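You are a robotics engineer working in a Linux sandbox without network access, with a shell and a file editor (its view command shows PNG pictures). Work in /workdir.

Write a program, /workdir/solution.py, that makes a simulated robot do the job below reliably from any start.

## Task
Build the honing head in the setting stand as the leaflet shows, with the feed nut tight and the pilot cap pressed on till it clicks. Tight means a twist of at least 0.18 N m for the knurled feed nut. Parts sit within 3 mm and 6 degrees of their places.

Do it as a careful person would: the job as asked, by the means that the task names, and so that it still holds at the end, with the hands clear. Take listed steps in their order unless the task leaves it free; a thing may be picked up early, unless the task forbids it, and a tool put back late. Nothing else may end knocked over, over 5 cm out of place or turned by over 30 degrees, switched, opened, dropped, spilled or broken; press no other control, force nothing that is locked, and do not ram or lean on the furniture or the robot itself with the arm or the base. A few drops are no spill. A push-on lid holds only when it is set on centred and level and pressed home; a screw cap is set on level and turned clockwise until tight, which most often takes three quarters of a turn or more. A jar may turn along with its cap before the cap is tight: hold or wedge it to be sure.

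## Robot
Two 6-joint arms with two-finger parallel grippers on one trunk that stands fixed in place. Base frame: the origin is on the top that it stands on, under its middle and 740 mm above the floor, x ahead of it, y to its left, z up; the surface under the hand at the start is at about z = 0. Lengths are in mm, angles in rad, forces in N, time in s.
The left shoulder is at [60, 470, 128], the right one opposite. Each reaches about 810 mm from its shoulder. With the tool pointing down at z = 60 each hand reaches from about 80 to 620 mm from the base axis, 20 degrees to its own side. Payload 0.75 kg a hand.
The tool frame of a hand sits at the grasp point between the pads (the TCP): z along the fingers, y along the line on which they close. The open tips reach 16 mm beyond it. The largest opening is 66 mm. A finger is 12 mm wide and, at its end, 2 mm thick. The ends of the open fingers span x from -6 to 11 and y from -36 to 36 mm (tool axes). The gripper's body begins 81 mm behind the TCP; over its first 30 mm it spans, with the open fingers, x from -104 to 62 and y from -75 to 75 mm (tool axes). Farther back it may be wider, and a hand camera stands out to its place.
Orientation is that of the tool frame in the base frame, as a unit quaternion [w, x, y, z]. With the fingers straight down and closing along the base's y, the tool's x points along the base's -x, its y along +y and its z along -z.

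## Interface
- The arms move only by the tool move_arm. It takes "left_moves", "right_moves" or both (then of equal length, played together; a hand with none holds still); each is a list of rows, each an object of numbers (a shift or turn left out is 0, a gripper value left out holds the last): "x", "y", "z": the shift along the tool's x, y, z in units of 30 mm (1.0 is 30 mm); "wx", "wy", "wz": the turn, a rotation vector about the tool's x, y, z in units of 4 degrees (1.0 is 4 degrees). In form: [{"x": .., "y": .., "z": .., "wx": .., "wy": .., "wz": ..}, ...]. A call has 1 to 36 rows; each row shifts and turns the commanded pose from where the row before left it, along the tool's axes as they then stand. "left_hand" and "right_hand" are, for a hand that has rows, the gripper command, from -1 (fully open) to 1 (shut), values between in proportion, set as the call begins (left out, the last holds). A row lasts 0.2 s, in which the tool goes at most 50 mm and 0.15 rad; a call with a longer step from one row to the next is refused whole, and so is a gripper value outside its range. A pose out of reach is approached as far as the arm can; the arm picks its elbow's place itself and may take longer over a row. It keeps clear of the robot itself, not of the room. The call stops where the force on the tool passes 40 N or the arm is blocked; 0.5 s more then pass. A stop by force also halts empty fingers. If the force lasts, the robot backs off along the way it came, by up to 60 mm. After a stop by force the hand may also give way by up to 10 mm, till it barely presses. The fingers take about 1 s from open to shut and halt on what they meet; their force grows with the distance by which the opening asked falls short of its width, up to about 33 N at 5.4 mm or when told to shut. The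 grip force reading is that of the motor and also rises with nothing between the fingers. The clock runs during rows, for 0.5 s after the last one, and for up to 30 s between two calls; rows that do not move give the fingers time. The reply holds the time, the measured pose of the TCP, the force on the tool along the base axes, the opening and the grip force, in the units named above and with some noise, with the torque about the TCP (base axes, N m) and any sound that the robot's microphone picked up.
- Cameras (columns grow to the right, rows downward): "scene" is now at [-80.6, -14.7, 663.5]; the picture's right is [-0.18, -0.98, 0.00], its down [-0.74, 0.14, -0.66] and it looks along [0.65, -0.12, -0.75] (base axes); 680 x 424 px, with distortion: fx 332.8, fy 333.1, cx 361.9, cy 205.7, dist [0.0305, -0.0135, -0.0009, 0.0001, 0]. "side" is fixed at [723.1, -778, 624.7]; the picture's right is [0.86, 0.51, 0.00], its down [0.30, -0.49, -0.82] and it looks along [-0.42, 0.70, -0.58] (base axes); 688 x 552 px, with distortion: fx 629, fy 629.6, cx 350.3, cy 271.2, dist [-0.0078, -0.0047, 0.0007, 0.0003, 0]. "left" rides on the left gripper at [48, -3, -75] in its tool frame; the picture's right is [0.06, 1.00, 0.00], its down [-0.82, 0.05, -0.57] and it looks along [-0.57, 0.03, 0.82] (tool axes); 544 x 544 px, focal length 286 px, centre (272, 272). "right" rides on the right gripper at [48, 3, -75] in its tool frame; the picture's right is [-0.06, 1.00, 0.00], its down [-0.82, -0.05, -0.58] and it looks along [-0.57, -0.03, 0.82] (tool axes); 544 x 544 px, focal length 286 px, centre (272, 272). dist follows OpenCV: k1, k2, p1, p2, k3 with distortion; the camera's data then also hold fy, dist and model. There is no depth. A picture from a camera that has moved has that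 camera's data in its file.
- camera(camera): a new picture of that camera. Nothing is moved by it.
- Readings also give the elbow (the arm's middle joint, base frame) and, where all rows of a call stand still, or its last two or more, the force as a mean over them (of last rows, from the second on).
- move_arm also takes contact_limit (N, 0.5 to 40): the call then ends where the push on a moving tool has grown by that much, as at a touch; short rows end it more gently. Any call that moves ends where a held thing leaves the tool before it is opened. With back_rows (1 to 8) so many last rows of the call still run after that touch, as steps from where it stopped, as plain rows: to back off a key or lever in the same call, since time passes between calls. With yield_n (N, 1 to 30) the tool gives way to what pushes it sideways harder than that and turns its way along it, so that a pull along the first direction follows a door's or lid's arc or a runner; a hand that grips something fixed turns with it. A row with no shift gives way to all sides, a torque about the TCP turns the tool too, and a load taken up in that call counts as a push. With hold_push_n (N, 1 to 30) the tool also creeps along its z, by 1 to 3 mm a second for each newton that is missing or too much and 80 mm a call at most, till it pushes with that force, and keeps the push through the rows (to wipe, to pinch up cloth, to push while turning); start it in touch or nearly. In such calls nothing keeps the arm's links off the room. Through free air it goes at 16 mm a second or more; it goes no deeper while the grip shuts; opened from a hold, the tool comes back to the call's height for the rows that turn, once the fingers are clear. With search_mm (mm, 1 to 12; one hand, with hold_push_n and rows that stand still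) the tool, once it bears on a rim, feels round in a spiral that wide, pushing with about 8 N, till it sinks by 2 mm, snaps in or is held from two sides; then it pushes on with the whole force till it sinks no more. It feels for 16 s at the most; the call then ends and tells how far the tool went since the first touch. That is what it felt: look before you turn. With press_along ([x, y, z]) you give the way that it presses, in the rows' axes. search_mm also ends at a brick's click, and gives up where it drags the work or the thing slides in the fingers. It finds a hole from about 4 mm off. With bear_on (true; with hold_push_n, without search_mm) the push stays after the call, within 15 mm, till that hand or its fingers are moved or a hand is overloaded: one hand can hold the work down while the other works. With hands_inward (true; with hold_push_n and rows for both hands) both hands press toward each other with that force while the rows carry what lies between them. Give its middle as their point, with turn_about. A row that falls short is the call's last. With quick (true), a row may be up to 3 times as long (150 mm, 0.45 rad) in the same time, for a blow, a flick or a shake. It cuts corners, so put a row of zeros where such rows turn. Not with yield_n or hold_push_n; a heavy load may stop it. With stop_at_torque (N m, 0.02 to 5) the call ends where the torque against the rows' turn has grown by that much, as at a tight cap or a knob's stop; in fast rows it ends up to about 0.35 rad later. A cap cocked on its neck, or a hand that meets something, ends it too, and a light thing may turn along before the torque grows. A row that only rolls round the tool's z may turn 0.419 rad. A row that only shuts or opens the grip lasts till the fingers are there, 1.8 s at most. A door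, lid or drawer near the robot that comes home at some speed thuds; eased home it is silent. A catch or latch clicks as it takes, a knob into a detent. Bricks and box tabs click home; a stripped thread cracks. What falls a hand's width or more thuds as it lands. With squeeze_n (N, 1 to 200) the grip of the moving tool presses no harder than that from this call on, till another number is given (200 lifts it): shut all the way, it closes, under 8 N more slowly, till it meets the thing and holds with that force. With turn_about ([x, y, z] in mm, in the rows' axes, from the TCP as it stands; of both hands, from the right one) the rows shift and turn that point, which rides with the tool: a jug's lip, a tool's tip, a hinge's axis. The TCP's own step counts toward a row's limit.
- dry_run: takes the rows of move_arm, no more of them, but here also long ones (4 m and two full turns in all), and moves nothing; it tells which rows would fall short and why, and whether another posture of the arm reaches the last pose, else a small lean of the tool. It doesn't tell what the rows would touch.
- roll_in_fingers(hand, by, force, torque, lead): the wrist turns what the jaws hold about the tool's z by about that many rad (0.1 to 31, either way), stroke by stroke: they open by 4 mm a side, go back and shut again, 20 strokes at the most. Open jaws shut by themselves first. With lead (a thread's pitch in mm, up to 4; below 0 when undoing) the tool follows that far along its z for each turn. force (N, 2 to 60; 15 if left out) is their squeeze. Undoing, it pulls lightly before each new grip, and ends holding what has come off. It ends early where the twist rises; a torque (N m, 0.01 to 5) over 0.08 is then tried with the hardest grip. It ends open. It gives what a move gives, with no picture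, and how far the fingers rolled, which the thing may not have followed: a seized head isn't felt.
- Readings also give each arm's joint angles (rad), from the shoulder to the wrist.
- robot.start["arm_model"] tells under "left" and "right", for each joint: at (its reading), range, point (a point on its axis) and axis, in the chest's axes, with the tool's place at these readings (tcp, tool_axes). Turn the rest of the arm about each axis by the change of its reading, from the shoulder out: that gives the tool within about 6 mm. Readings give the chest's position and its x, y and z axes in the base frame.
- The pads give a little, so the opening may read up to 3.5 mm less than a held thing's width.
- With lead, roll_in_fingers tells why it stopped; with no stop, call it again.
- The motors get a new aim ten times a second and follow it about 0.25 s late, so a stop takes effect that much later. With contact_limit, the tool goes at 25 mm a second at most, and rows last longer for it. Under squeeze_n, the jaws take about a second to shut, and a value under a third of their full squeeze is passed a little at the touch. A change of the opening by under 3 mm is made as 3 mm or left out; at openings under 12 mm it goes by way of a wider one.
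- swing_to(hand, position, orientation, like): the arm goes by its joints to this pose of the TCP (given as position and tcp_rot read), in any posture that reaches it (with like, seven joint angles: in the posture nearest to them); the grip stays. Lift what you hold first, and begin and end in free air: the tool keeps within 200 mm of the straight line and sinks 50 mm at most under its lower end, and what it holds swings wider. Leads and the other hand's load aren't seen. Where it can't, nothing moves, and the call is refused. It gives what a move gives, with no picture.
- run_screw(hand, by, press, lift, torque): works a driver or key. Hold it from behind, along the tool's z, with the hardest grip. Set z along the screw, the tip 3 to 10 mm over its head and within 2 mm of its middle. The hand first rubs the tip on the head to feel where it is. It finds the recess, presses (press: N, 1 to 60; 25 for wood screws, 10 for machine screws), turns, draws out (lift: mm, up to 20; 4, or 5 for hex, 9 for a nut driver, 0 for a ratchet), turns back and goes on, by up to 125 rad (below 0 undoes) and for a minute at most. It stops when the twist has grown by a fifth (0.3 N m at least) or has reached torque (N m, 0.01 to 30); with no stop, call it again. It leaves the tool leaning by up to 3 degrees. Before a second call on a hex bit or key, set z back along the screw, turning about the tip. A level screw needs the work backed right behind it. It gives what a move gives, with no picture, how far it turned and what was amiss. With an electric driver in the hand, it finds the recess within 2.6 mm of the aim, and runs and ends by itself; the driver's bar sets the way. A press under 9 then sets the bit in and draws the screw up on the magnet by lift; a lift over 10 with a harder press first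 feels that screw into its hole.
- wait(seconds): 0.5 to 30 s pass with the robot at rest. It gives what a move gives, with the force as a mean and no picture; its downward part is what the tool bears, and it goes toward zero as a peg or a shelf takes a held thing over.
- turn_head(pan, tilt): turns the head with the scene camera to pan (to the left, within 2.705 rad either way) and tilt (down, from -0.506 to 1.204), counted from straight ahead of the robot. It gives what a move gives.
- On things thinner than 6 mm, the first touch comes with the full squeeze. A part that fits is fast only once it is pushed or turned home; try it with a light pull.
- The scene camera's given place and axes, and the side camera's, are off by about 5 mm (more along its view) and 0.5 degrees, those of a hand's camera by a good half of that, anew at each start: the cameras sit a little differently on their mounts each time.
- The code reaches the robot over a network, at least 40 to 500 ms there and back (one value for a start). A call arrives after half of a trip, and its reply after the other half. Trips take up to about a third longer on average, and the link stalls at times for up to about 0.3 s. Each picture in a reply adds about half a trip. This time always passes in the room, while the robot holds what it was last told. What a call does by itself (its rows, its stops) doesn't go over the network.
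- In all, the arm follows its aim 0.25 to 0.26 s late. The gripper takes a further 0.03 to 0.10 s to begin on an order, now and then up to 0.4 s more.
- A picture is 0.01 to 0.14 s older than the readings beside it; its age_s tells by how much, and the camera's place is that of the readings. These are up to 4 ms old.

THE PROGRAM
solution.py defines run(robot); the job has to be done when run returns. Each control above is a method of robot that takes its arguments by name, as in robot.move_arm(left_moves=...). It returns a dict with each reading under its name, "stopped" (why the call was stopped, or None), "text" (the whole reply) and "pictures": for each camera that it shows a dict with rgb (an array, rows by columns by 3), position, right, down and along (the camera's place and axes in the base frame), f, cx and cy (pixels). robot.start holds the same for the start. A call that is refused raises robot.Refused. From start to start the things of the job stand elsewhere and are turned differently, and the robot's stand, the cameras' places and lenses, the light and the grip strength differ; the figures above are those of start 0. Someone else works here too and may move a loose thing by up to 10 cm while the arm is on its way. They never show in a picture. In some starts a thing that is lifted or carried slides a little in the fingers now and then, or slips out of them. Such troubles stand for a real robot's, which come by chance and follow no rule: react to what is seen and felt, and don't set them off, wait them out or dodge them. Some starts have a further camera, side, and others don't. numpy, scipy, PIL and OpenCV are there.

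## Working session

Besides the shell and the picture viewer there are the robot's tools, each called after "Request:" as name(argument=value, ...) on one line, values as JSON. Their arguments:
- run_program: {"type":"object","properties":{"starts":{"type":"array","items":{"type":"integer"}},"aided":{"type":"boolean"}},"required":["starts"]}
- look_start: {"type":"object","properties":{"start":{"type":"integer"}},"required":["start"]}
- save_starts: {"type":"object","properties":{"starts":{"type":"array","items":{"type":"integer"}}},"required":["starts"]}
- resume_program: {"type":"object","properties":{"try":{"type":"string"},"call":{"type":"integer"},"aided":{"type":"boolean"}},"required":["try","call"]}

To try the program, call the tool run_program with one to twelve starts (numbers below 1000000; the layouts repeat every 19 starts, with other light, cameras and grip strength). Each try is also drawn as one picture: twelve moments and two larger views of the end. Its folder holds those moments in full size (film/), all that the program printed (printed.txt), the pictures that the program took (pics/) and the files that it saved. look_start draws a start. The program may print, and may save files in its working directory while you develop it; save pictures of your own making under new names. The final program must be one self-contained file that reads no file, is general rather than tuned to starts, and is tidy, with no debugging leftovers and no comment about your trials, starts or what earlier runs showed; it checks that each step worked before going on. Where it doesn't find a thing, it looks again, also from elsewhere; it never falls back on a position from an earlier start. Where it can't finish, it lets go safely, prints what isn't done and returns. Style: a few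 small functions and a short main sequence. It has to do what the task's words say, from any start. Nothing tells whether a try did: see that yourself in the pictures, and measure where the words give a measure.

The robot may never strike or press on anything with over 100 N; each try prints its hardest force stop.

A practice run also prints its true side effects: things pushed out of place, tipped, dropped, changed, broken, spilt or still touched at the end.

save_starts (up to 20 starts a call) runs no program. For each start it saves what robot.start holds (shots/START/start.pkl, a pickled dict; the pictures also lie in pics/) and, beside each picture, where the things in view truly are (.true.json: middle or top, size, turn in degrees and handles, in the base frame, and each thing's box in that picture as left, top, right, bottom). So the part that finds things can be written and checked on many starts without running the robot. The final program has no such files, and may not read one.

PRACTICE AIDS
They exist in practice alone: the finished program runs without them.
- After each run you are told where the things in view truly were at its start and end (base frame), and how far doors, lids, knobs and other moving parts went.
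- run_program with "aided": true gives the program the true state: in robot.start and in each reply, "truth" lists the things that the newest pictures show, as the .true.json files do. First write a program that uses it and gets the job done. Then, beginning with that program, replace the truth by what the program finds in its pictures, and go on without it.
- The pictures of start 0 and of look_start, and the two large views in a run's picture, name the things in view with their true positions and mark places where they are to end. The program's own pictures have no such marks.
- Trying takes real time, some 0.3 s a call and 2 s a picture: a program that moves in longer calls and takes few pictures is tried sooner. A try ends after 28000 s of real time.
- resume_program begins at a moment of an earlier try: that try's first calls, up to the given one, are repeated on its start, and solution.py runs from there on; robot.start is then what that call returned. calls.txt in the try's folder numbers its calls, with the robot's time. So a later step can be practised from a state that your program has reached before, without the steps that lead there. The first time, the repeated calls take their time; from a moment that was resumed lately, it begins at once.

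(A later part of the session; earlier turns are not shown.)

```bash
cd /workdir/dev; cat src/d_arm.py src/e_calib.py
```

```text
# ---------------------------------------------------------------- arms

SIDES = {"left": 1, "right": -1}
LOWEST = np.array([-2.9, -1.75, 0.30, -2.4, 0.25, -2.97])
HIGHEST = np.array([2.9, 1.17, 2.95, 2.4, 2.12, 2.97])
FRICTION_LAG = np.array([0.005, 0.012, 0.005, 0.002, 0.002, 0.003])
STICKINESS = np.array([800, 200, 600, 30, 30, 10])
FULL_OPENING = 66


def joint_signs(side):
    return np.array([-SIDES[side], 1, 1, -SIDES[side], 1, -SIDES[side]])


def links(side, joints):
    """The poses of the elbow, the wrist and the tool."""
    a = joints * joint_signs(side)
    elbow = frame((60, 470 * SIDES[side], 128), (0, 0, a[0])) @ pitch(a[1]) @ frame((59.55, 0, 300), (0, a[2], 0))
    wrist = elbow @ frame((0, 0, 300), (0, 0, a[3])) @ pitch(a[4])
    return elbow, wrist, wrist @ frame((0, 0, 199.7), (0, 0, a[5]))


def forward(side, joints):
    return links(side, joints)[2]


def backward(side, tool):
    """The joint angles that give this tool pose, or None if it is too far."""
    x, y, z = apply(tool, (0, 0, -199.7)) - (60, 470 * SIDES[side], 128)
    upper, kink = np.hypot(59.55, 300), np.arctan2(59.55, 300)
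    cos = (x * x + y * y + z * z - upper ** 2 - 300 ** 2) / (600 * upper)
    if abs(cos) >= 1:
        return None
    waist, bend = np.arctan2(y, x), np.arccos(cos)
    shoulder = np.arctan2(np.hypot(x, y), z) - np.arctan2(300 * np.sin(bend), upper + 300 * cos) - kink
    rest = inv(spin(waist) @ pitch(shoulder + bend + kink)) @ tool
    wrist = np.arctan2(rest[1, 2], rest[0, 2]), np.arccos(np.clip(rest[2, 2], -1, 1)), np.arctan2(rest[2, 1], -rest[2, 0])
    return np.array([waist, shoulder, bend + kink, *wrist]) * joint_signs(side)


def between(start, end, step=25):
    """Poses along the straight way from start to end."""
    turn = untwist(inv(start) @ end)
    count = int(max(1, np.ceil(norm(turn[:3]) / step), np.ceil(norm(turn[3:]) / 0.1)))
    return [start @ twist(turn * (index + 1) / count) for index in range(count)]


class Arm:
    """One arm: its readings, its estimated joint offsets, its camera and what it holds."""

    def __init__(self, robot, side):
        self.robot, self.side = robot, side
        self.offsets = np.zeros(6)
        self.read(robot.start)
        self.start_over()
        self.mount = self.held = None

    def read(self, reply):
        """Takes over a reply's readings; the finer position reading sharpens the rounded joint angles."""
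        self.reply, self.opening = reply, reply[self.side + "_opening"]
        self.joints = np.delete(reply[self.side + "_joint angles"], 2)
        tool = forward(self.side, self.joints)
        slopes = tool[:3, :3] @ slopes_of(lambda joints: forward(self.side, joints), self.joints)[:3]
        miss = reply[self.side + "_position"] - tool[:3, 3]
        self.joints = self.joints + slopes.T @ np.linalg.solve(slopes @ slopes.T + 1e4 * np.eye(3), miss)
        return reply

    @property
    def pose(self):
        """Where the tool truly is, as far as known."""
        return forward(self.side, self.joints + self.offsets)

    def joints_for(self, pose, margin=0.0):
        """The joint readings at which the tool truly has this pose, or None."""
        joints = backward(self.side, pose)
        if joints is not None and (joints - self.offsets > LOWEST + margin).all() and (joints - self.offsets < HIGHEST - margin).all():
            return joints - self.offsets
        return None

    def send(self, rows, **options):
        rows = [dict(zip(("x", "y", "z", "wx", "wy", "wz"), map(float, np.r_[row[:3] / 30, row[3:] / (4 * DEG)])))
                for row in rows]
        return self.read(self.robot.move_arm(**{self.side + "_moves": rows}, **options))

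    def start_over(self):
        """After a stop the robot's command is where the arm is."""
        self.goal, self.aim, self.heading, self.trim = self.joints, self.joints, np.zeros(6), np.zeros(6)

    def follow(self, waypoints, **options):
        """Goes through these joint readings, leading each joint by its friction. Tells why it stopped, if it did."""
        rows = []
        for joints in waypoints:
            self.heading = np.clip(self.heading + (joints - self.goal) / 0.001, -1, 1)
            self.trim = self.trim * np.exp(-np.abs(joints - self.goal).max() / 1.5)
            aim = joints + self.trim + FRICTION_LAG * self.heading
            rows += self.rows_between(self.aim, aim)
            self.goal, self.aim = joints, aim
        for first in range(0, len(rows), 36):
            if self.send(rows[first:first + 36], **options)["stopped"]:
                self.start_over()
                say("   stopped:", self.reply["stopped"])  #DBG
                return self.reply["stopped"]
        return None

    def miss(self, point):
        """How far this point of the tool lies from where it was sent."""
        return apply(self.pose, point) - apply(forward(self.side, self.goal + self.offsets), point)

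    def learn(self, point):
        """Trims the next moves by the present miss, mostly with the joints that stick least."""
        slopes = slopes_of(lambda joints: forward(self.side, joints) @ shift(*point), self.joints)
        slopes *= np.array([1, 1, 1, 70, 70, 70])[:, None]
        square = slopes.T @ slopes
        self.trim = self.trim + 0.7 * np.linalg.solve(square + np.diag(STICKINESS ** 2), square @ (self.goal - self.joints))

    def rows_between(self, start, end):
        step = untwist(inv(forward(self.side, start)) @ forward(self.side, end))
        if norm(step[:3]) < 49 and norm(step[3:]) < 0.148:
            return [step]
        middle = (start + end) / 2
        return self.rows_between(start, middle) + self.rows_between(middle, end)

    def joint_steps(self, start, end):
        """Even steps from one posture to another, each short enough for one row."""
        poses = [forward(self.side, joints) for joints in np.linspace(start, end, 7)]
        moves = np.array([untwist(inv(a) @ b) for a, b in zip(poses, poses[1:])])
        count = int(np.ceil(6 * max(norm(moves[:, :3]).max() / 38, norm(moves[:, 3:]).max() / 0.125)))
        return np.linspace(start, end, count + 1)[1:]

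    def line(self, pose, step=25, **options):
        """Moves the tool straight to this pose, `step` mm in each row."""
        waypoints = [self.joints_for(each, -0.06) for each in between(forward(self.side, self.goal + self.offsets), pose, step)]
        if any(joints is None for joints in waypoints):
            raise Failed("the %s arm cannot reach there" % self.side)
        return self.follow(waypoints, **options)

    def glide(self, pose, point, step=10, tolerance=np.inf, **options):
        """Moves straight to the pose, trimmed by the last miss, and again while the point misses sideways."""
        for _ in range(5):
            self.learn(point)
            stop = self.line(pose, step, **options)
            say("   glide", self.miss(point), self.reply[self.side + "_ft_force"])  #DBG
            if stop or norm(self.miss(point) * (1, 1, 0.4)) < tolerance:
                break
        return stop

    def swing(self, joints):
        """Goes to these joint readings from any posture, on a way of the robot's own choice."""
        tool = forward(self.side, joints)
        self.read(self.robot.swing_to(hand=self.side, position=tool[:3, 3].tolist(), like=np.insert(joints, 2, 0).tolist(),
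                                      orientation=np.roll(Rotation.from_matrix(tool[:3, :3]).as_quat(), 1).tolist()))
        self.start_over()
        if not self.reply["stopped"]:
            self.goal = self.aim = joints

    def grip(self, opening, **options):
        """Sets the fingers' opening; 0 shuts them on what lies between."""
        command = float(np.clip(1 - 2 * opening / FULL_OPENING, -1, 1))
        self.send([np.zeros(6)] * 2, **{self.side + "_hand": command}, **options)
        say("   grip", opening, self.opening, self.reply[self.side + "_grasp_force"])  #DBG

    def look(self):
        """A picture from the hand's camera, placed by the calibration."""
        picture = self.robot.camera(camera=self.side)["pictures"][self.side]
        view = View(picture)
        view.joints, view.tool = self.joints, self.pose
        if self.mount is None:
            self.mount = inv(view.tool) @ view.pose
        view.pose = view.tool @ self.mount
        view.blockers = [Thing("fingers", view.tool, fingers_shape(round(self.opening, 1)))]
        keep_picture(view, picture, self.side)  #DBG
        return view

    def calibrate_camera(self):
        """Finds the camera's true place on the hand from where it sees the fingers."""
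        view = self.look()
        fingers, view.blockers = view.blockers[0], []
        fit = locate(view, fingers, carry_over(spread(3, 3, 3, 0.3, 0.3, 0.3), inv(self.mount)), samples=20)
        if fit.score > 0.3:
            self.mount = inv(fit.pose) @ view.pose
        say("mount", self.side, fit.score, self.mount[:3, 3])  #DBG
        return fit.score > 0.3


# ---------------------------------------------------------------- calibration

class Calibration:
    """A Kalman filter over both arms' joint offsets and camera mounts and the fixtures' places."""

    ARM_DOUBT = np.r_[np.array([0.6, 0.8, 0.8, 2.5, 2.5, 2.5]) * DEG, 0.5, 0.5, 0.8, np.array([0.25, 0.25, 0.25]) * DEG]
    FIXTURE_DOUBT = np.array([12, 12, 0.5, 0.1 * DEG, 0.1 * DEG, 2 * DEG])
    PICTURE_DOUBT = spread(0.5, 0.5, 0.5, 0.15, 0.15, 0.15)

    def __init__(self, arms, fixtures):
        self.arms, self.fixtures = arms, fixtures
        self.mounts = [arm.mount for arm in arms]
        self.places = [fixture.pose for fixture in fixtures]
        self.cov = np.diag(np.square(np.r_[np.tile(self.ARM_DOUBT, len(arms)), np.tile(self.FIXTURE_DOUBT, len(fixtures))]))
        self.state = np.zeros(len(self.cov))

    def arm_part(self, arm):
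        return 12 * self.arms.index(arm) + np.arange(12)

    def fixture_part(self, fixture):
        return 12 * len(self.arms) + 6 * self.fixtures.index(fixture) + np.arange(6)

    def camera(self, arm, joints, values):
        return forward(arm.side, joints + values[:6]) @ self.mounts[self.arms.index(arm)] @ twist(values[6:12])

    def place(self, view, arm):
        """Gives the view its camera's best known pose and the doubt in it."""
        part = self.arm_part(arm)
        slopes = slopes_of(lambda values: self.camera(arm, view.joints, values), self.state[part])
        view.doubt = slopes @ self.cov[np.ix_(part, part)] @ slopes.T + self.PICTURE_DOUBT
        view.pose = self.camera(arm, view.joints, self.state[part])
        view.tool = view.blockers[0].pose = view.pose @ inv(arm.mount)

    def sight(self, arm, view, fixture, others, least_score=0.42):
        """Fits the fixture in the view and learns from it. Tells whether it was seen."""
        part = np.r_[self.arm_part(arm), self.fixture_part(fixture)]

        def seen(values):
            return inv(self.camera(arm, view.joints, values)) @ self.places[self.fixtures.index(fixture)] @ twist(values[12:])

        slopes = slopes_of(seen, self.state[part])
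        noise = carry_over(self.PICTURE_DOUBT, seen(self.state[part]))
        expected = slopes @ self.cov[np.ix_(part, part)] @ slopes.T + noise
        fit = locate(view, fixture, 3 * expected, others, samples=24)
        if fit.score < least_score or fit.count < 80:
            return False
        noise = noise + np.linalg.inv(fit.info + np.linalg.inv(100 * expected))
        odd = surprise(fit.pose, fixture.pose, expected + noise)
        say("   sight", fixture.kind, float(odd))  #DBG
        if odd > 60:
            return False
        measured, state = inv(view.pose) @ fit.pose, self.state
        for _ in range(3):
            slopes = np.zeros((6, len(state)))
            slopes[:, part] = slopes_of(seen, state[part])
            gain = self.cov @ slopes.T @ np.linalg.inv(slopes @ self.cov @ slopes.T + noise * max(1, odd / 12))
            state = self.state + gain @ (untwist(inv(seen(state[part])) @ measured) + slopes @ (state - self.state))
        self.state, self.cov = state, self.cov - gain @ slopes @ self.cov
        self.cov = (self.cov + self.cov.T) / 2
        for each, mount in zip(self.arms, self.mounts):
            each.offsets, each.mount = state[self.arm_part(each)[:6]], mount @ twist(state[self.arm_part(each)[6:]])
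        for each, place in zip(self.fixtures, self.places):
            each.pose = place @ twist(state[self.fixture_part(each)])
        self.place(view, arm)
        return True
```

```bash
cd /workdir/dev; cat src/f_cell.py src/g_plan.py
```

```text
# ---------------------------------------------------------------- the work place

PARKED = {"left": np.array([0.15, -0.45, 1.7, 0, 1.75, 0.15]), "right": np.array([0.15, -0.45, 1.7, 0, 1.75, 0.15])}
UPWARD = np.array([0, -1, 0, 0, 1, 0])


def pointing(azimuth, tilt):
    """The tool's turn for fingers that point down and lean by `tilt` towards the azimuth."""
    return spin(azimuth) @ pitch(np.pi - tilt)


class Cell:
    """The arms, the things round them, and moves that keep clear of those things."""

    def __init__(self, robot):
        self.robot = robot
        self.arms = [Arm(robot, side) for side in SIDES]
        self.things = {"robot": Thing("robot", np.eye(4))}
        self.calibration = None

    def others(self, *things):
        """Everything that stands somewhere, but these."""
        held = [arm.held[0] for arm in self.arms if arm.held]
        return [thing for thing in self.things.values() if thing not in things and thing not in held]

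    def gap(self, arm, joints, opening, ignore=(), load=None, within=30):
        """How far the arm at these joints, with its load (a thing and its pose in the tool), keeps from everything."""
        elbow, wrist, tool = links(arm.side, joints + arm.offsets)
        points, radii = hand_balls(round(opening))
        points = np.vstack([apply(tool, points), np.linspace(elbow[:3, 3], wrist[:3, 3], 8)])
        radii = np.r_[radii, [42] * 8]
        if load:
            ignore, carried = (*ignore, load[0]), apply(tool @ load[1], load[0].shape.corners)
            points, radii = np.vstack([points, carried]), np.r_[radii, np.zeros(len(carried))]
        least = min(within, (points[:, 2] - radii).min())
        for thing in self.others(*ignore):
            least = thing.shape.gap(apply(inv(thing.pose), points), radii, least)
        return least

    def route_is_clear(self, arm, waypoints, margin):
        """Whether the way keeps the margin; close to its ends it may be as tight as they are."""
        def gap(joints):
            return self.gap(arm, joints, arm.opening, load=arm.held)

        tips = np.array([forward(arm.side, joints)[:3, 3] for joints in waypoints])
        needed = np.minimum(gap(waypoints[0]) + 0.2 * norm(tips - tips[0]), gap(waypoints[-1]) + 0.2 * norm(tips - tips[-1]))
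        return all(gap(waypoints[index]) >= min(margin, needed[index] - 1) for index in RANDOM.permutation(len(tips)))

    def travel(self, arm, goal, margin=22):
        """Takes the arm to these joint readings on a way that is clear."""
        for other in self.arms:
            if other is not arm and norm(other.joints - PARKED[other.side]) > 0.1 and goal is not PARKED[arm.side]:
                self.travel(other, PARKED[other.side])
        start = arm.goal
        detours = [[]] + [[start + a * UPWARD, goal + b * UPWARD]
                          for a, b in sorted(itertools.product((0, 0.15, 0.3, 0.5), repeat=2), key=sum)[1:]]
        detours += [[via + 0.3 * UPWARD + RANDOM.normal(0, 0.3, 6) for via in (start, goal)] for _ in range(60)]
        for vias in detours:
            corners = [start, *(np.clip(via, LOWEST, HIGHEST) for via in vias), goal]
            waypoints = np.vstack([start] + [arm.joint_steps(a, b) for a, b in zip(corners, corners[1:])])
            if self.route_is_clear(arm, waypoints, margin):
                say("   travel", arm.side, len(waypoints), len(vias), goal)  #DBG
                if arm.follow([*waypoints[1:], goal]):
                    raise Failed("the %s arm was stopped on its way" % arm.side)
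                return
        raise Failed("no clear way for the %s arm" % arm.side)

    def look(self, arm):
        view = arm.look()
        self.calibration.place(view, arm)
        if arm.held:
            view.blockers.append(arm.held[0].at(view.tool @ arm.held[1]))
        return view

    def sight(self, arm, view, name):
        return self.calibration.sight(arm, view, self.things[name], self.others(self.things[name]))

    def viewpoints(self, arm, target, distances, margin=25):
        """Joint readings from which the hand's camera looks at the target."""
        options = itertools.product(np.arange(0, 360, 30) * DEG, np.array([-20, 0, 25, 45]) * DEG, distances)
        found = (arm.joints_for(shift(*target) @ pointing(azimuth, tilt) @ shift(10, 0, -distance), 0.1)
                 for azimuth, tilt, distance in options)
        return [joints for joints in found if joints is not None and abs(joints[3]) < 1.2 and abs(joints[5]) < 2
                and self.gap(arm, joints, FULL_OPENING, within=margin) >= margin]

    def calibrate(self, arm, names):
        """Looks at these fixtures one after the other, each time in a posture unlike the earlier ones."""
        used = []
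        for name in names:
            options = self.viewpoints(arm, self.things[name].pose[:3, 3] + (0, 0, 25), (130, 180))
            for _ in range(min(4, len(options))):
                joints = max(options, key=lambda each: min([norm((each - old) * (2, 2, 2, 1.5, 1.5, 0.7)) for old in used] + [1.6])
                             - 0.25 * np.abs(each - arm.joints).max() - 0.1 * abs(each[5]))
                used.append(joints)
                self.travel(arm, joints, 28)
                if self.sight(arm, self.look(arm), name):
                    break
            else:
                raise Failed("the %s hand cannot make out the %s" % (arm.side, name))


# ---------------------------------------------------------------- choosing grasps

TIP = np.array([3.0, 0, 16])
EVERY_15 = np.arange(0, 360, 15) * DEG
QUARTERS = np.arange(4) * np.pi / 2
BACK_OFF = 45


class Grasp:
    """The tool's pose in a part's frame, the part's width between the fingers, and how much is lost by choosing it."""

    def __init__(self, point, azimuth, tilt, depth, width, cost):
        self.tool = shift(*point) @ pointing(azimuth, tilt * DEG) @ shift(*(depth * np.eye(3)[2] - TIP))
        self.width, self.cost = width, cost


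def round_grasps(height, depth, width, tilts=(0, 12, 25, 40, 55, -15, -30, -45), azimuths=EVERY_15):
    """Grasps across the axis at this height, with the finger tips `depth` beyond it."""
    return [Grasp((0, 0, height), azimuth, tilt, depth, width, abs(tilt) / 25 + (tilt < 0)) for azimuth in azimuths for tilt in tilts]


def stone_grasps():
    grasps = []
    for tilt in (45, 38, 52, 30, 20, 0, -30, -45):
        cost = abs(tilt - 45) / 30
        grasps += [Grasp((-4.3, 0, 56), azimuth, tilt, 6, 11.8, cost) for azimuth in QUARTERS[::2]]
        grasps += [Grasp((-2.83, 0, 57.5), azimuth, tilt, 2, 5.9, cost + 1) for azimuth in QUARTERS[1::2]]
    return grasps


GRASPS = {"body": round_grasps(77, 6, 42, azimuths=QUARTERS),
          "stone": stone_grasps(),
          "cone": round_grasps(45, 6, 16.8),
          "cup": round_grasps(10, 5, 45),
          "spring": round_grasps(12, 5, 16),
          "washer": round_grasps(4.5, 3.5, 26),
          "nut": round_grasps(9, 5, 32),
          "cap": round_grasps(9, 5, 18)}


def strain(joints):
    """A cost for postures that are close to a joint's limit or far from the wrist's middle."""
    room = np.minimum(joints - LOWEST, HIGHEST - joints)
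    return 4 * np.maximum(0.25 - room, 0).sum() + 0.2 * abs(joints[3]) + 0.15 * abs(joints[5])


def rate(cell, arm, stages, ignore, ceiling=np.inf):
    """The cost of taking these (tool pose, opening) stages; infinite if one is out of reach or touches something."""
    postures = [arm.joints_for(tool, 0.02) for tool, _ in stages]
    if any(joints is None for joints in postures) or np.abs(np.diff(postures, axis=0)).max() > 1.2:
        return np.inf
    cost, gap = max(map(strain, postures)), 12
    for joints, (_, opening) in zip(postures, stages):
        if cost + 6 / gap - 0.5 >= ceiling:
            return np.inf
        gap = cell.gap(arm, joints, opening, ignore, within=gap)
        if gap < 0.5:
            return np.inf
    return cost + 6 / gap - 0.5


def wide_for(grasp):
    return min(grasp.width + 14, FULL_OPENING)


def pick_stages(tool, grasp):
    return [(tool @ shift(z=-back), wide_for(grasp)) for back in (0, 15, 30, BACK_OFF)] + [(shift(z=50) @ tool, grasp.width)]


def place_stages(tool, width, heights):
    """The hand at the heights over a part's place that it passes, and on its way back after letting go."""
    return [(shift(z=height) @ tool, width) for height in heights] + \
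        [(shift(z=heights[-1]) @ tool @ shift(z=-back), width + 4) for back in (0, 15, BACK_OFF)]


def best_place(cell, arm, part, grasp_tool, width, job):
    """The cheapest of the job's seats for a part that is held like this, with its cost."""
    best = (np.inf, None)
    for seat in job.seats:
        cost = rate(cell, arm, place_stages(job.anchor.pose @ seat @ grasp_tool, width, job.heights), [part], best[0])
        if cost < best[0]:
            best = (cost, seat)
    return best


def best_grasp(cell, parts, job):
    """The arm, the part and the grasp that serve best both to pick the part up and to set it in its place."""
    best, place_costs = (np.inf,), {}
    for grasp, arm, part in itertools.product(sorted(GRASPS[parts[0].kind], key=lambda each: each.cost), cell.arms, parts):
        tool = part.pose @ grasp.tool
        cost = grasp.cost + 6 * abs(tool[2, 1]) + 3 * max(tool[2, 2] + 0.55, 0)
        if cost >= best[0]:
            continue
        cost += rate(cell, arm, pick_stages(tool, grasp), [part], best[0] - cost)
        if cost < best[0]:
            key = (arm, grasp if part.kind == "stone" else tuple(grasp.tool[2].round(3)))
            if key not in place_costs:
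                place_costs[key] = best_place(cell, arm, part, grasp.tool, grasp.width, job)[0]
            if cost + place_costs[key] < best[0]:
                best = (cost + place_costs[key], arm, part, grasp)
    if len(best) == 1:
        raise Failed("no grasp fits the " + parts[0].kind)
    say("   grasp", best[1].side, best[2].kind, best[2].pose[:3, 3], float(best[0]), (best[2].pose @ best[3].tool)[:3, 2], best[3].width)  #DBG
    return best[1:]


class Job:
    """The poses on an anchor that a part may end at, and the heights over them where it hovers, enters and is let go."""

    def __init__(self, anchor, seats, hover, entry, release):
        self.anchor, self.seats, self.hover, self.entry, self.release = anchor, seats, hover, entry, release
        self.heights = np.linspace(hover, release, 5)
```

```bash
cd /workdir/dev; cat build.py dbg.py env.py logs.py truthcell.py x3.py x3a.py
```

```text
import sys,glob,re,os
D=os.path.dirname(os.path.abspath(__file__))
def source(debug=True):
    s=''.join(open(f).read() for f in sorted(glob.glob(D+'/src/*.py')))
    if debug: return s+open(D+'/dbg.py').read()
    return ''.join(l for l in s.splitlines(True) if '#DBG' not in l).rstrip()+'\n'
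if __name__=='__main__':
    a=sys.argv[1:] 
    s=source(False) if a==['final'] else source()+''.join(open(D+'/'+f).read() for f in a)
    compile(s,'solution.py','exec'); open(D+'/../solution.py','w').write(s); print(len(s.splitlines()),'lines')

import pickle, time, os
np.set_printoptions(precision=2, suppress=True, linewidth=170)
DBG = dict(out=None, n=0, robot=None, live=False, time=0)
def say(*a):
    if DBG['live']: print(*['%.2f' % x if isinstance(x, float) else x for x in a], file=DBG['out'], flush=True)
    elif DBG.get('echo'): print(*['%.2f' % x if isinstance(x, float) else x for x in a])
def dump(x):
    if DBG['live']:
        with open('fits.pkl', 'ab') as f: pickle.dump(x, f)
def keep_picture(view, picture, cam):
    DBG['n'] += 1; view.id = DBG['n']
    if DBG['live']:
        meta = {k: v for k, v in picture.items() if k != 'rgb'}
        dump(('pic', view.id, cam, meta, cv2.imencode('.png', picture['rgb'])[1], view.pose, getattr(view, 'joints', None), getattr(view, 'tool', None), DBG['robot'].opening(cam)))
def pack(t): return (t.kind, t.pose)
def record(view, thing, cov, others, guesses, fit):
    dump(('fit', getattr(view, 'id', 0), pack(thing), cov, [pack(o) for o in others], guesses, fit.pose, fit.info, fit.score, fit.count, view.pose))
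    d = untwist(inv(thing.pose) @ fit.pose)
    say('   fit', '#%d' % getattr(view, 'id', 0), thing.kind, float(fit.score), fit.count, d[:3], d[3:] / DEG)
class Spy:
    STD = ('time', 'left_', 'right_', 'chest', 'head', 'left joints', 'right joints', 'stops so far')
    def __init__(s, robot):
        s.r = robot; s.start = robot.start; s.Refused = robot.Refused; s.last = robot.start; s.n = 0
        DBG.update(out=open('log.txt', 'w'), live=True, robot=s)
    def opening(s, cam): return s.last.get(cam + '_opening')
    def __getattr__(s, name):
        def call(**kw):
            r = getattr(s.r, name)(**kw); s.n += 1
            if 'left_position' in r:
                s.last = r
                dump(('call', s.n, name, kw, {k: v for k, v in r.items() if k not in ('pictures', 'truth')}))
                x = ' | '.join(l for l in r['text'].split('\n') if not l.startswith(s.STD))
                if x: say('   >>', s.n, name, x[:400])
            if r.get('truth'): s.truth = r['truth']
            return r
        return call
def stamp(*a):
    r = DBG['robot']
    if r: say('==', *a, '| call', r.n, 't', r.last['time'], 'cpu', time.process_time())
def checkpoint(cell, name):
    r = DBG['robot']
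    if not r: return
    stamp(name)
    for o in [cell, *cell.arms]: o.robot = None
    import sys
    state = dict(things={k: (t.kind, t.pose) for k, t in cell.things.items()},
                 arms=[{k: v for k, v in a.__dict__.items() if k not in ('held', 'reply', 'robot')} for a in cell.arms],
                 held=[a.held and ([k for k, t in cell.things.items() if t is a.held[0]][0], a.held[1]) for a in cell.arms],
                 cal={k: v for k, v in cell.calibration.__dict__.items() if k not in ('arms', 'fixtures')}, call=r.n, last={k: v for k, v in r.last.items() if k != 'pictures'})
    for o in [cell, *cell.arms]: o.robot = r
    pickle.dump(state, open('cp_%s.pkl' % name.replace(' ', '_'), 'wb'))
def restore(robot, path):
    s = pickle.load(open(path, 'rb')); robot.start = robot.last = s['last']; robot.n = s['call']; cell = Cell(robot)
    cell.things = {k: Thing(*v) for k, v in s['things'].items()}
    for a, d, h in zip(cell.arms, s['arms'], s['held']): a.__dict__.update(d); a.held = h and (cell.things[h[0]], h[1])
    cell.calibration = Calibration(cell.arms, [cell.things['stand'], cell.things['rack']]); cell.calibration.__dict__.update(s['cal'])
    return cell
def truth(name):
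    r = DBG['robot']
    if r and hasattr(r, 'truth'): say('   TRUTH', name, [(t['centre'], t['yaw'], t['tilt']) for t in r.truth if name in t['name']])
import build
exec(compile(build.source(),'sol','exec'))
from env import *
import glob,sys
def folder(run):
    a,b=run.split('_'); return f'/workdir/runs/{int(a):03d}_start{b}'
def load(run):
    out=[]
    with open(folder(run)+'/fits.pkl','rb') as f:
        while True:
            try: out.append(pickle.load(f))
            except EOFError: return out
def view_of(L,i):
    e=[x for x in L if x[0]=='pic' and x[1]==i][0]; pic=dict(e[3]); pic['rgb']=cv2.imdecode(e[4],1); v=View(pic); v.pose=e[5]; v.id=i; v.joints=e[6]; v.tool=e[7]; v.opening=e[8]; v.cam=e[2]; v.pic=pic
    return v
def sheet(ims,cols=None,out='/workdir/pics/m1.png'):
    H=max(i.shape[0] for i in ims);W=max(i.shape[1] for i in ims); cols=cols or min(len(ims),max(1,1700//W))
    ims=[cv2.copyMakeBorder(i,0,H-i.shape[0],0,W-i.shape[1],0) for i in ims]
    while len(ims)%cols: ims.append(ims[0]*0)
    cv2.imwrite(out,np.vstack([np.hstack(ims[i:i+cols]) for i in range(0,len(ims),cols)]))
def overlay(v,things,others=(),size=420,box=None,gamma=0.7,label='',dots=True):
    us=[v.project(v.visible(t,[o for o in list(things)+list(others) if o is not t])[0],t.pose) for t in things]
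    if box is None:
        u=np.vstack([v.project(t.shape.corners,t.pose) for t in things]) if things else np.array([[0,0],v.size])
        lo=np.clip(u.min(0)-12,0,v.size-20).astype(int); hi=np.clip(u.max(0)+12,lo+20,v.size).astype(int)
    else: lo,hi=np.array(box[:2]),np.array(box[2:])
    sc=size/(hi-lo).max()
    im=(255*(np.clip(v.image[lo[1]:hi[1],lo[0]:hi[0],::-1],0,255)/255)**gamma).astype(np.uint8)
    im=cv2.resize(im,None,fx=sc,fy=sc,interpolation=cv2.INTER_CUBIC if sc>1 else cv2.INTER_AREA)
    for uu,col in zip(us*dots,[(0,255,0),(0,0,255),(255,0,255),(255,255,0)]*9):
        for p in (uu-lo+0.5)*sc-0.5: cv2.circle(im,(int(p[0]*16),int(p[1]*16)),10,col,-1,cv2.LINE_AA,4)
    cv2.putText(im,label,(3,14),0,0.5,(0,255,255),1,cv2.LINE_AA); return im
def thing_of(p,v): return Thing(p[0],p[1],fingers_shape(round(v.opening,1)) if p[0]=='fingers' else None)
if __name__=='__main__':
    # logs.py RUN size item... ; item = 12 (whole picture), 12:stone (fit crop), 12:stone- (no dots), 12@x0,y0,x1,y1
    L=load(sys.argv[1]); size=int(sys.argv[2]); ims=[]
    for a in sys.argv[3:]:
        box=None
        if '@' in a: a,box=a.split('@'); box=list(map(int,box.split(',')))
        dots=not a.endswith('-'); a=a.rstrip('-'); i,_,kind=a.partition(':'); v=view_of(L,int(i))
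        F=[x for x in L if x[0]=='fit' and x[1]==int(i) and x[2][0]==kind]
        if F:
            f=F[-1]; v.pose=f[10]
            if v.tool is not None and kind!='fingers': v.blockers=[Thing('fingers',v.tool,fingers_shape(round(v.opening,1)))]
            ims.append(overlay(v,[thing_of((kind,f[6]),v)],[thing_of(o,v) for o in f[4]],size,box,label='%s %.2f'%(a,f[8]),dots=dots))
        else: ims.append(overlay(v,[],size=size,box=box,label=a,gamma=0.8))
    sheet(ims)

NAMES = {'body': 'body', 'cone': 'cone', 'cup': 'cup', 'spring': 'spring', 'washer': 'washer', 'nut': 'nut', 'cap': 'cap', 'leaflet': 'leaflet'}
def true_pose(t, kind):
    H = SHAPES[kind].corners[:, 2].max()
    return shift(*t['centre']) @ spin((t['yaw'] + (90 if kind == 'leaflet' else 0)) * DEG) @ shift(z=-H / 2)
def fill_from_truth(cell, truth, scene):
    T = cell.things; st = sorted([t for t in truth if 'stone' in t['name']], key=lambda t: t['centre'][1])
    rack = np.mean([t['centre'] for t in st], 0) * [1, 1, 0]
    T['rack'] = Thing('rack', shift(*rack))
    for i, t in enumerate(st): T['stone %d' % i] = Thing('stone', true_pose(t, 'stone'))
    for k in NAMES:
        for t in truth:
            if k in t['name']: T[k] = Thing(k, true_pose(t, k))
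    v = View(scene); im = cv2.GaussianBlur(v.image, (0, 0), 1); im = im / np.median(im[150:330, 200:480], (0, 1))
    n, lab, stats, cen = cv2.connectedComponentsWithStats(((im[..., 1] > 1.25 * im[..., 0]) & (im[..., 1] > 0.15)).astype(np.uint8))
    u = cen[1 + stats[1:, 4].argmax()]; ray = v.pose[:3, :3] @ np.r_[(u - v.centre) / v.focal, 1]; p = v.pose[:3, 3] + ray * (14 - v.pose[2, 3]) / ray[2]
    T['stand'] = Thing('stand', shift(rack[0] + 32, round(p[1] / 50) * 50, 0))
    T['holder'] = Thing('holder', shift(rack[0] + 110, 100, 0))
    T['strip'] = Thing('strip', shift(rack[0] + 110, T['washer'].pose[1, 3] + 60 if T['washer'].pose[2, 3] > 17 else round((T['washer'].pose[1, 3] - 10) / 50) * 50 + 10, 0))
def in_hand(cell, arm, k=1):
    part, T = arm.held
    view = cell.look(arm); view.blockers.pop()
    cov = carry_over(spread(1.5*k, 0.6, 1.5*k, 1.5, 3*k, 1.5), inv(shift(*TIP)) @ T)
    fit = locate(view, part.at(view.tool @ T), cov, cell.others())
    new = inv(view.tool) @ fit.pose
    d = untwist(new @ inv(T)); say('   inhand', float(fit.score), d[:3], d[3:] / DEG)
    if fit.score > 0.25: arm.held = (part, new)
    view.blockers.append(part.at(view.tool @ arm.held[1]))
    return view
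def pick(cell, parts, job, guesses=None):
    arm, part, grasp = best_grasp(cell, parts, job)
    arm.grip(wide_for(grasp))
    cell.travel(arm, arm.joints_for(part.pose @ grasp.tool @ shift(z=-BACK_OFF)))
    view = cell.look(arm)
    cov = spread(4, 4, 0.3, 0.2, 0.2, 0.01) + carry_over(view.doubt, inv(view.pose) @ part.pose)
    if guesses:
        cov = cov + spread(0, 0, 2, 8, 8, 0)
        part.pose = locate(view, part, cov, cell.others(part), guesses).pose
        say('tilted', part.pose[:3, 2], part.pose[:3, 3]); truth(part.kind)
        arm, part, grasp = best_grasp(cell, parts, job)
        cell.travel(arm, arm.joints_for(part.pose @ grasp.tool @ shift(z=-BACK_OFF)))
        view = cell.look(arm)
    fit = locate(view, part, cov, cell.others(part))
    if not guesses: fit.pose[:3, :3] = part.pose[:3, :3]
    part.pose = fit.pose
    tool = part.pose @ grasp.tool
    arm.glide(tool @ shift(z=-22), TIP, 12)
    arm.glide(tool @ shift(z=-12), TIP, 10, 1.5)
    arm.glide(tool, TIP, 7, 1.0)
    cell.look(arm)
    arm.grip(0)
    arm.held = (part, inv(arm.pose) @ part.pose)
    in_hand(cell, arm)
    arm.line(shift(z=55) @ arm.pose, 12)
    in_hand(cell, arm)
    return arm, part, grasp
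def see_body(cell, arm, view, k=1):
    body = cell.things['body']; cell.sight(arm, view, 'stand')
    cov = spread(0.5*k, 0.5*k, 0.5, 0.5*k, 0.5*k, 1*k) + carry_over(view.doubt, inv(view.pose) @ body.pose)
    fit = locate(view, body, cov, cell.others(body))
    d = untwist(inv(cell.things['stand'].pose) @ fit.pose); say('   body in stand', d[:3], d[3:] / DEG)
    if fit.score > 0.35: body.pose = fit.pose
def put(cell, arm, job, width):
    part = arm.held[0]
    seat = best_place(cell, arm, part, inv(arm.held[1]), width, job)[1]
    def over(z): return shift(z=z) @ job.anchor.pose @ seat @ inv(arm.held[1])
    cell.travel(arm, arm.joints_for(over(job.hover)))
    see_body(cell, arm, in_hand(cell, arm, 0.5))
    arm.glide(over(job.entry + 10), arm.held[1][:3, 3])
    see_body(cell, arm, in_hand(cell, arm, 0.3))
    arm.glide(over(job.entry + 4), arm.held[1][:3, 3], 5, 0.8)
    truth(part.kind)
    z = job.entry + 4
    while z > job.release:
        z -= 5
        arm.glide(over(z), arm.held[1][:3, 3], 5)
        say('   z', z, 'foot over body', (inv(job.anchor.pose) @ arm.pose @ arm.held[1])[:3, 3])
        if arm.miss(arm.held[1][:3, 3])[2] > 4: break
    in_hand(cell, arm); truth(part.kind)
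def let_go(cell, arm, width):
    part, T = arm.held; part.pose = arm.pose @ T
    arm.line(arm.pose)
    arm.grip(min(width + 8, 66)); arm.held = None
    cell.look(arm); truth(part.kind)
    arm.line(shift(z=190 - arm.pose[2, 3]) @ arm.pose, 15)
    view = cell.look(arm); truth(part.kind)
    part.pose = locate(view, part, spread(1, 1, 4, 1, 1, 0.01), cell.others(part)).pose
    say('   seated', (inv(cell.things['body'].pose) @ part.pose)[:3, 3])
def run(robot):
    robot = Spy(robot); cell = restore(robot, '/workdir/runs/013_start16/cp_cup_placed.pkl'); T = cell.things
    left, right = cell.arms
    T['stand'].pose = T['stand'].pose @ shift(z=-2); cell.calibration.places[0] = cell.calibration.places[0] @ shift(z=-2)
    T['body'].pose = T['stand'].pose @ shift(z=16)
    for i in range(4): T['stone %d' % i].pose = T['body'].pose @ spin(QUARTERS[i]) @ shift(17.6, 0, 32.5)
    T['cone'].pose = T['body'].pose @ shift(z=54); T['cup'].pose = T['body'].pose @ shift(z=84)
    GRASPS['nut'] = [Grasp((0, 0, 9), a, 0, 6, 32, 0) for a in EVERY_15]
    for g in GRASPS['nut']: g.tool = g.tool @ shift(x=3)
    for name, foot, release in (('spring', 104, 1), ('washer', 122, 3), ('nut', 128, -4)):
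        job = Job(T['body'], [shift(z=foot) @ spin(a) for a in EVERY_15], 156 - foot + 25, 156 - foot, release)
        guesses = None
        if name == 'washer':
            guesses = [shift(353, -334, 16) @ spin(a) @ pitch(36 * DEG) @ shift(z=-3) for a in EVERY_15[::2]]
        left.joints_for = lambda *a: None
        arm, part, grasp = pick(cell, [T[name]], job, guesses); stamp(name + ' picked')
        put(cell, arm, job, grasp.width)
        del left.joints_for
        if name != 'nut': let_go(cell, arm, grasp.width); part.pose = T['body'].pose @ shift(z=foot)
        checkpoint(cell, name + ' placed')
```

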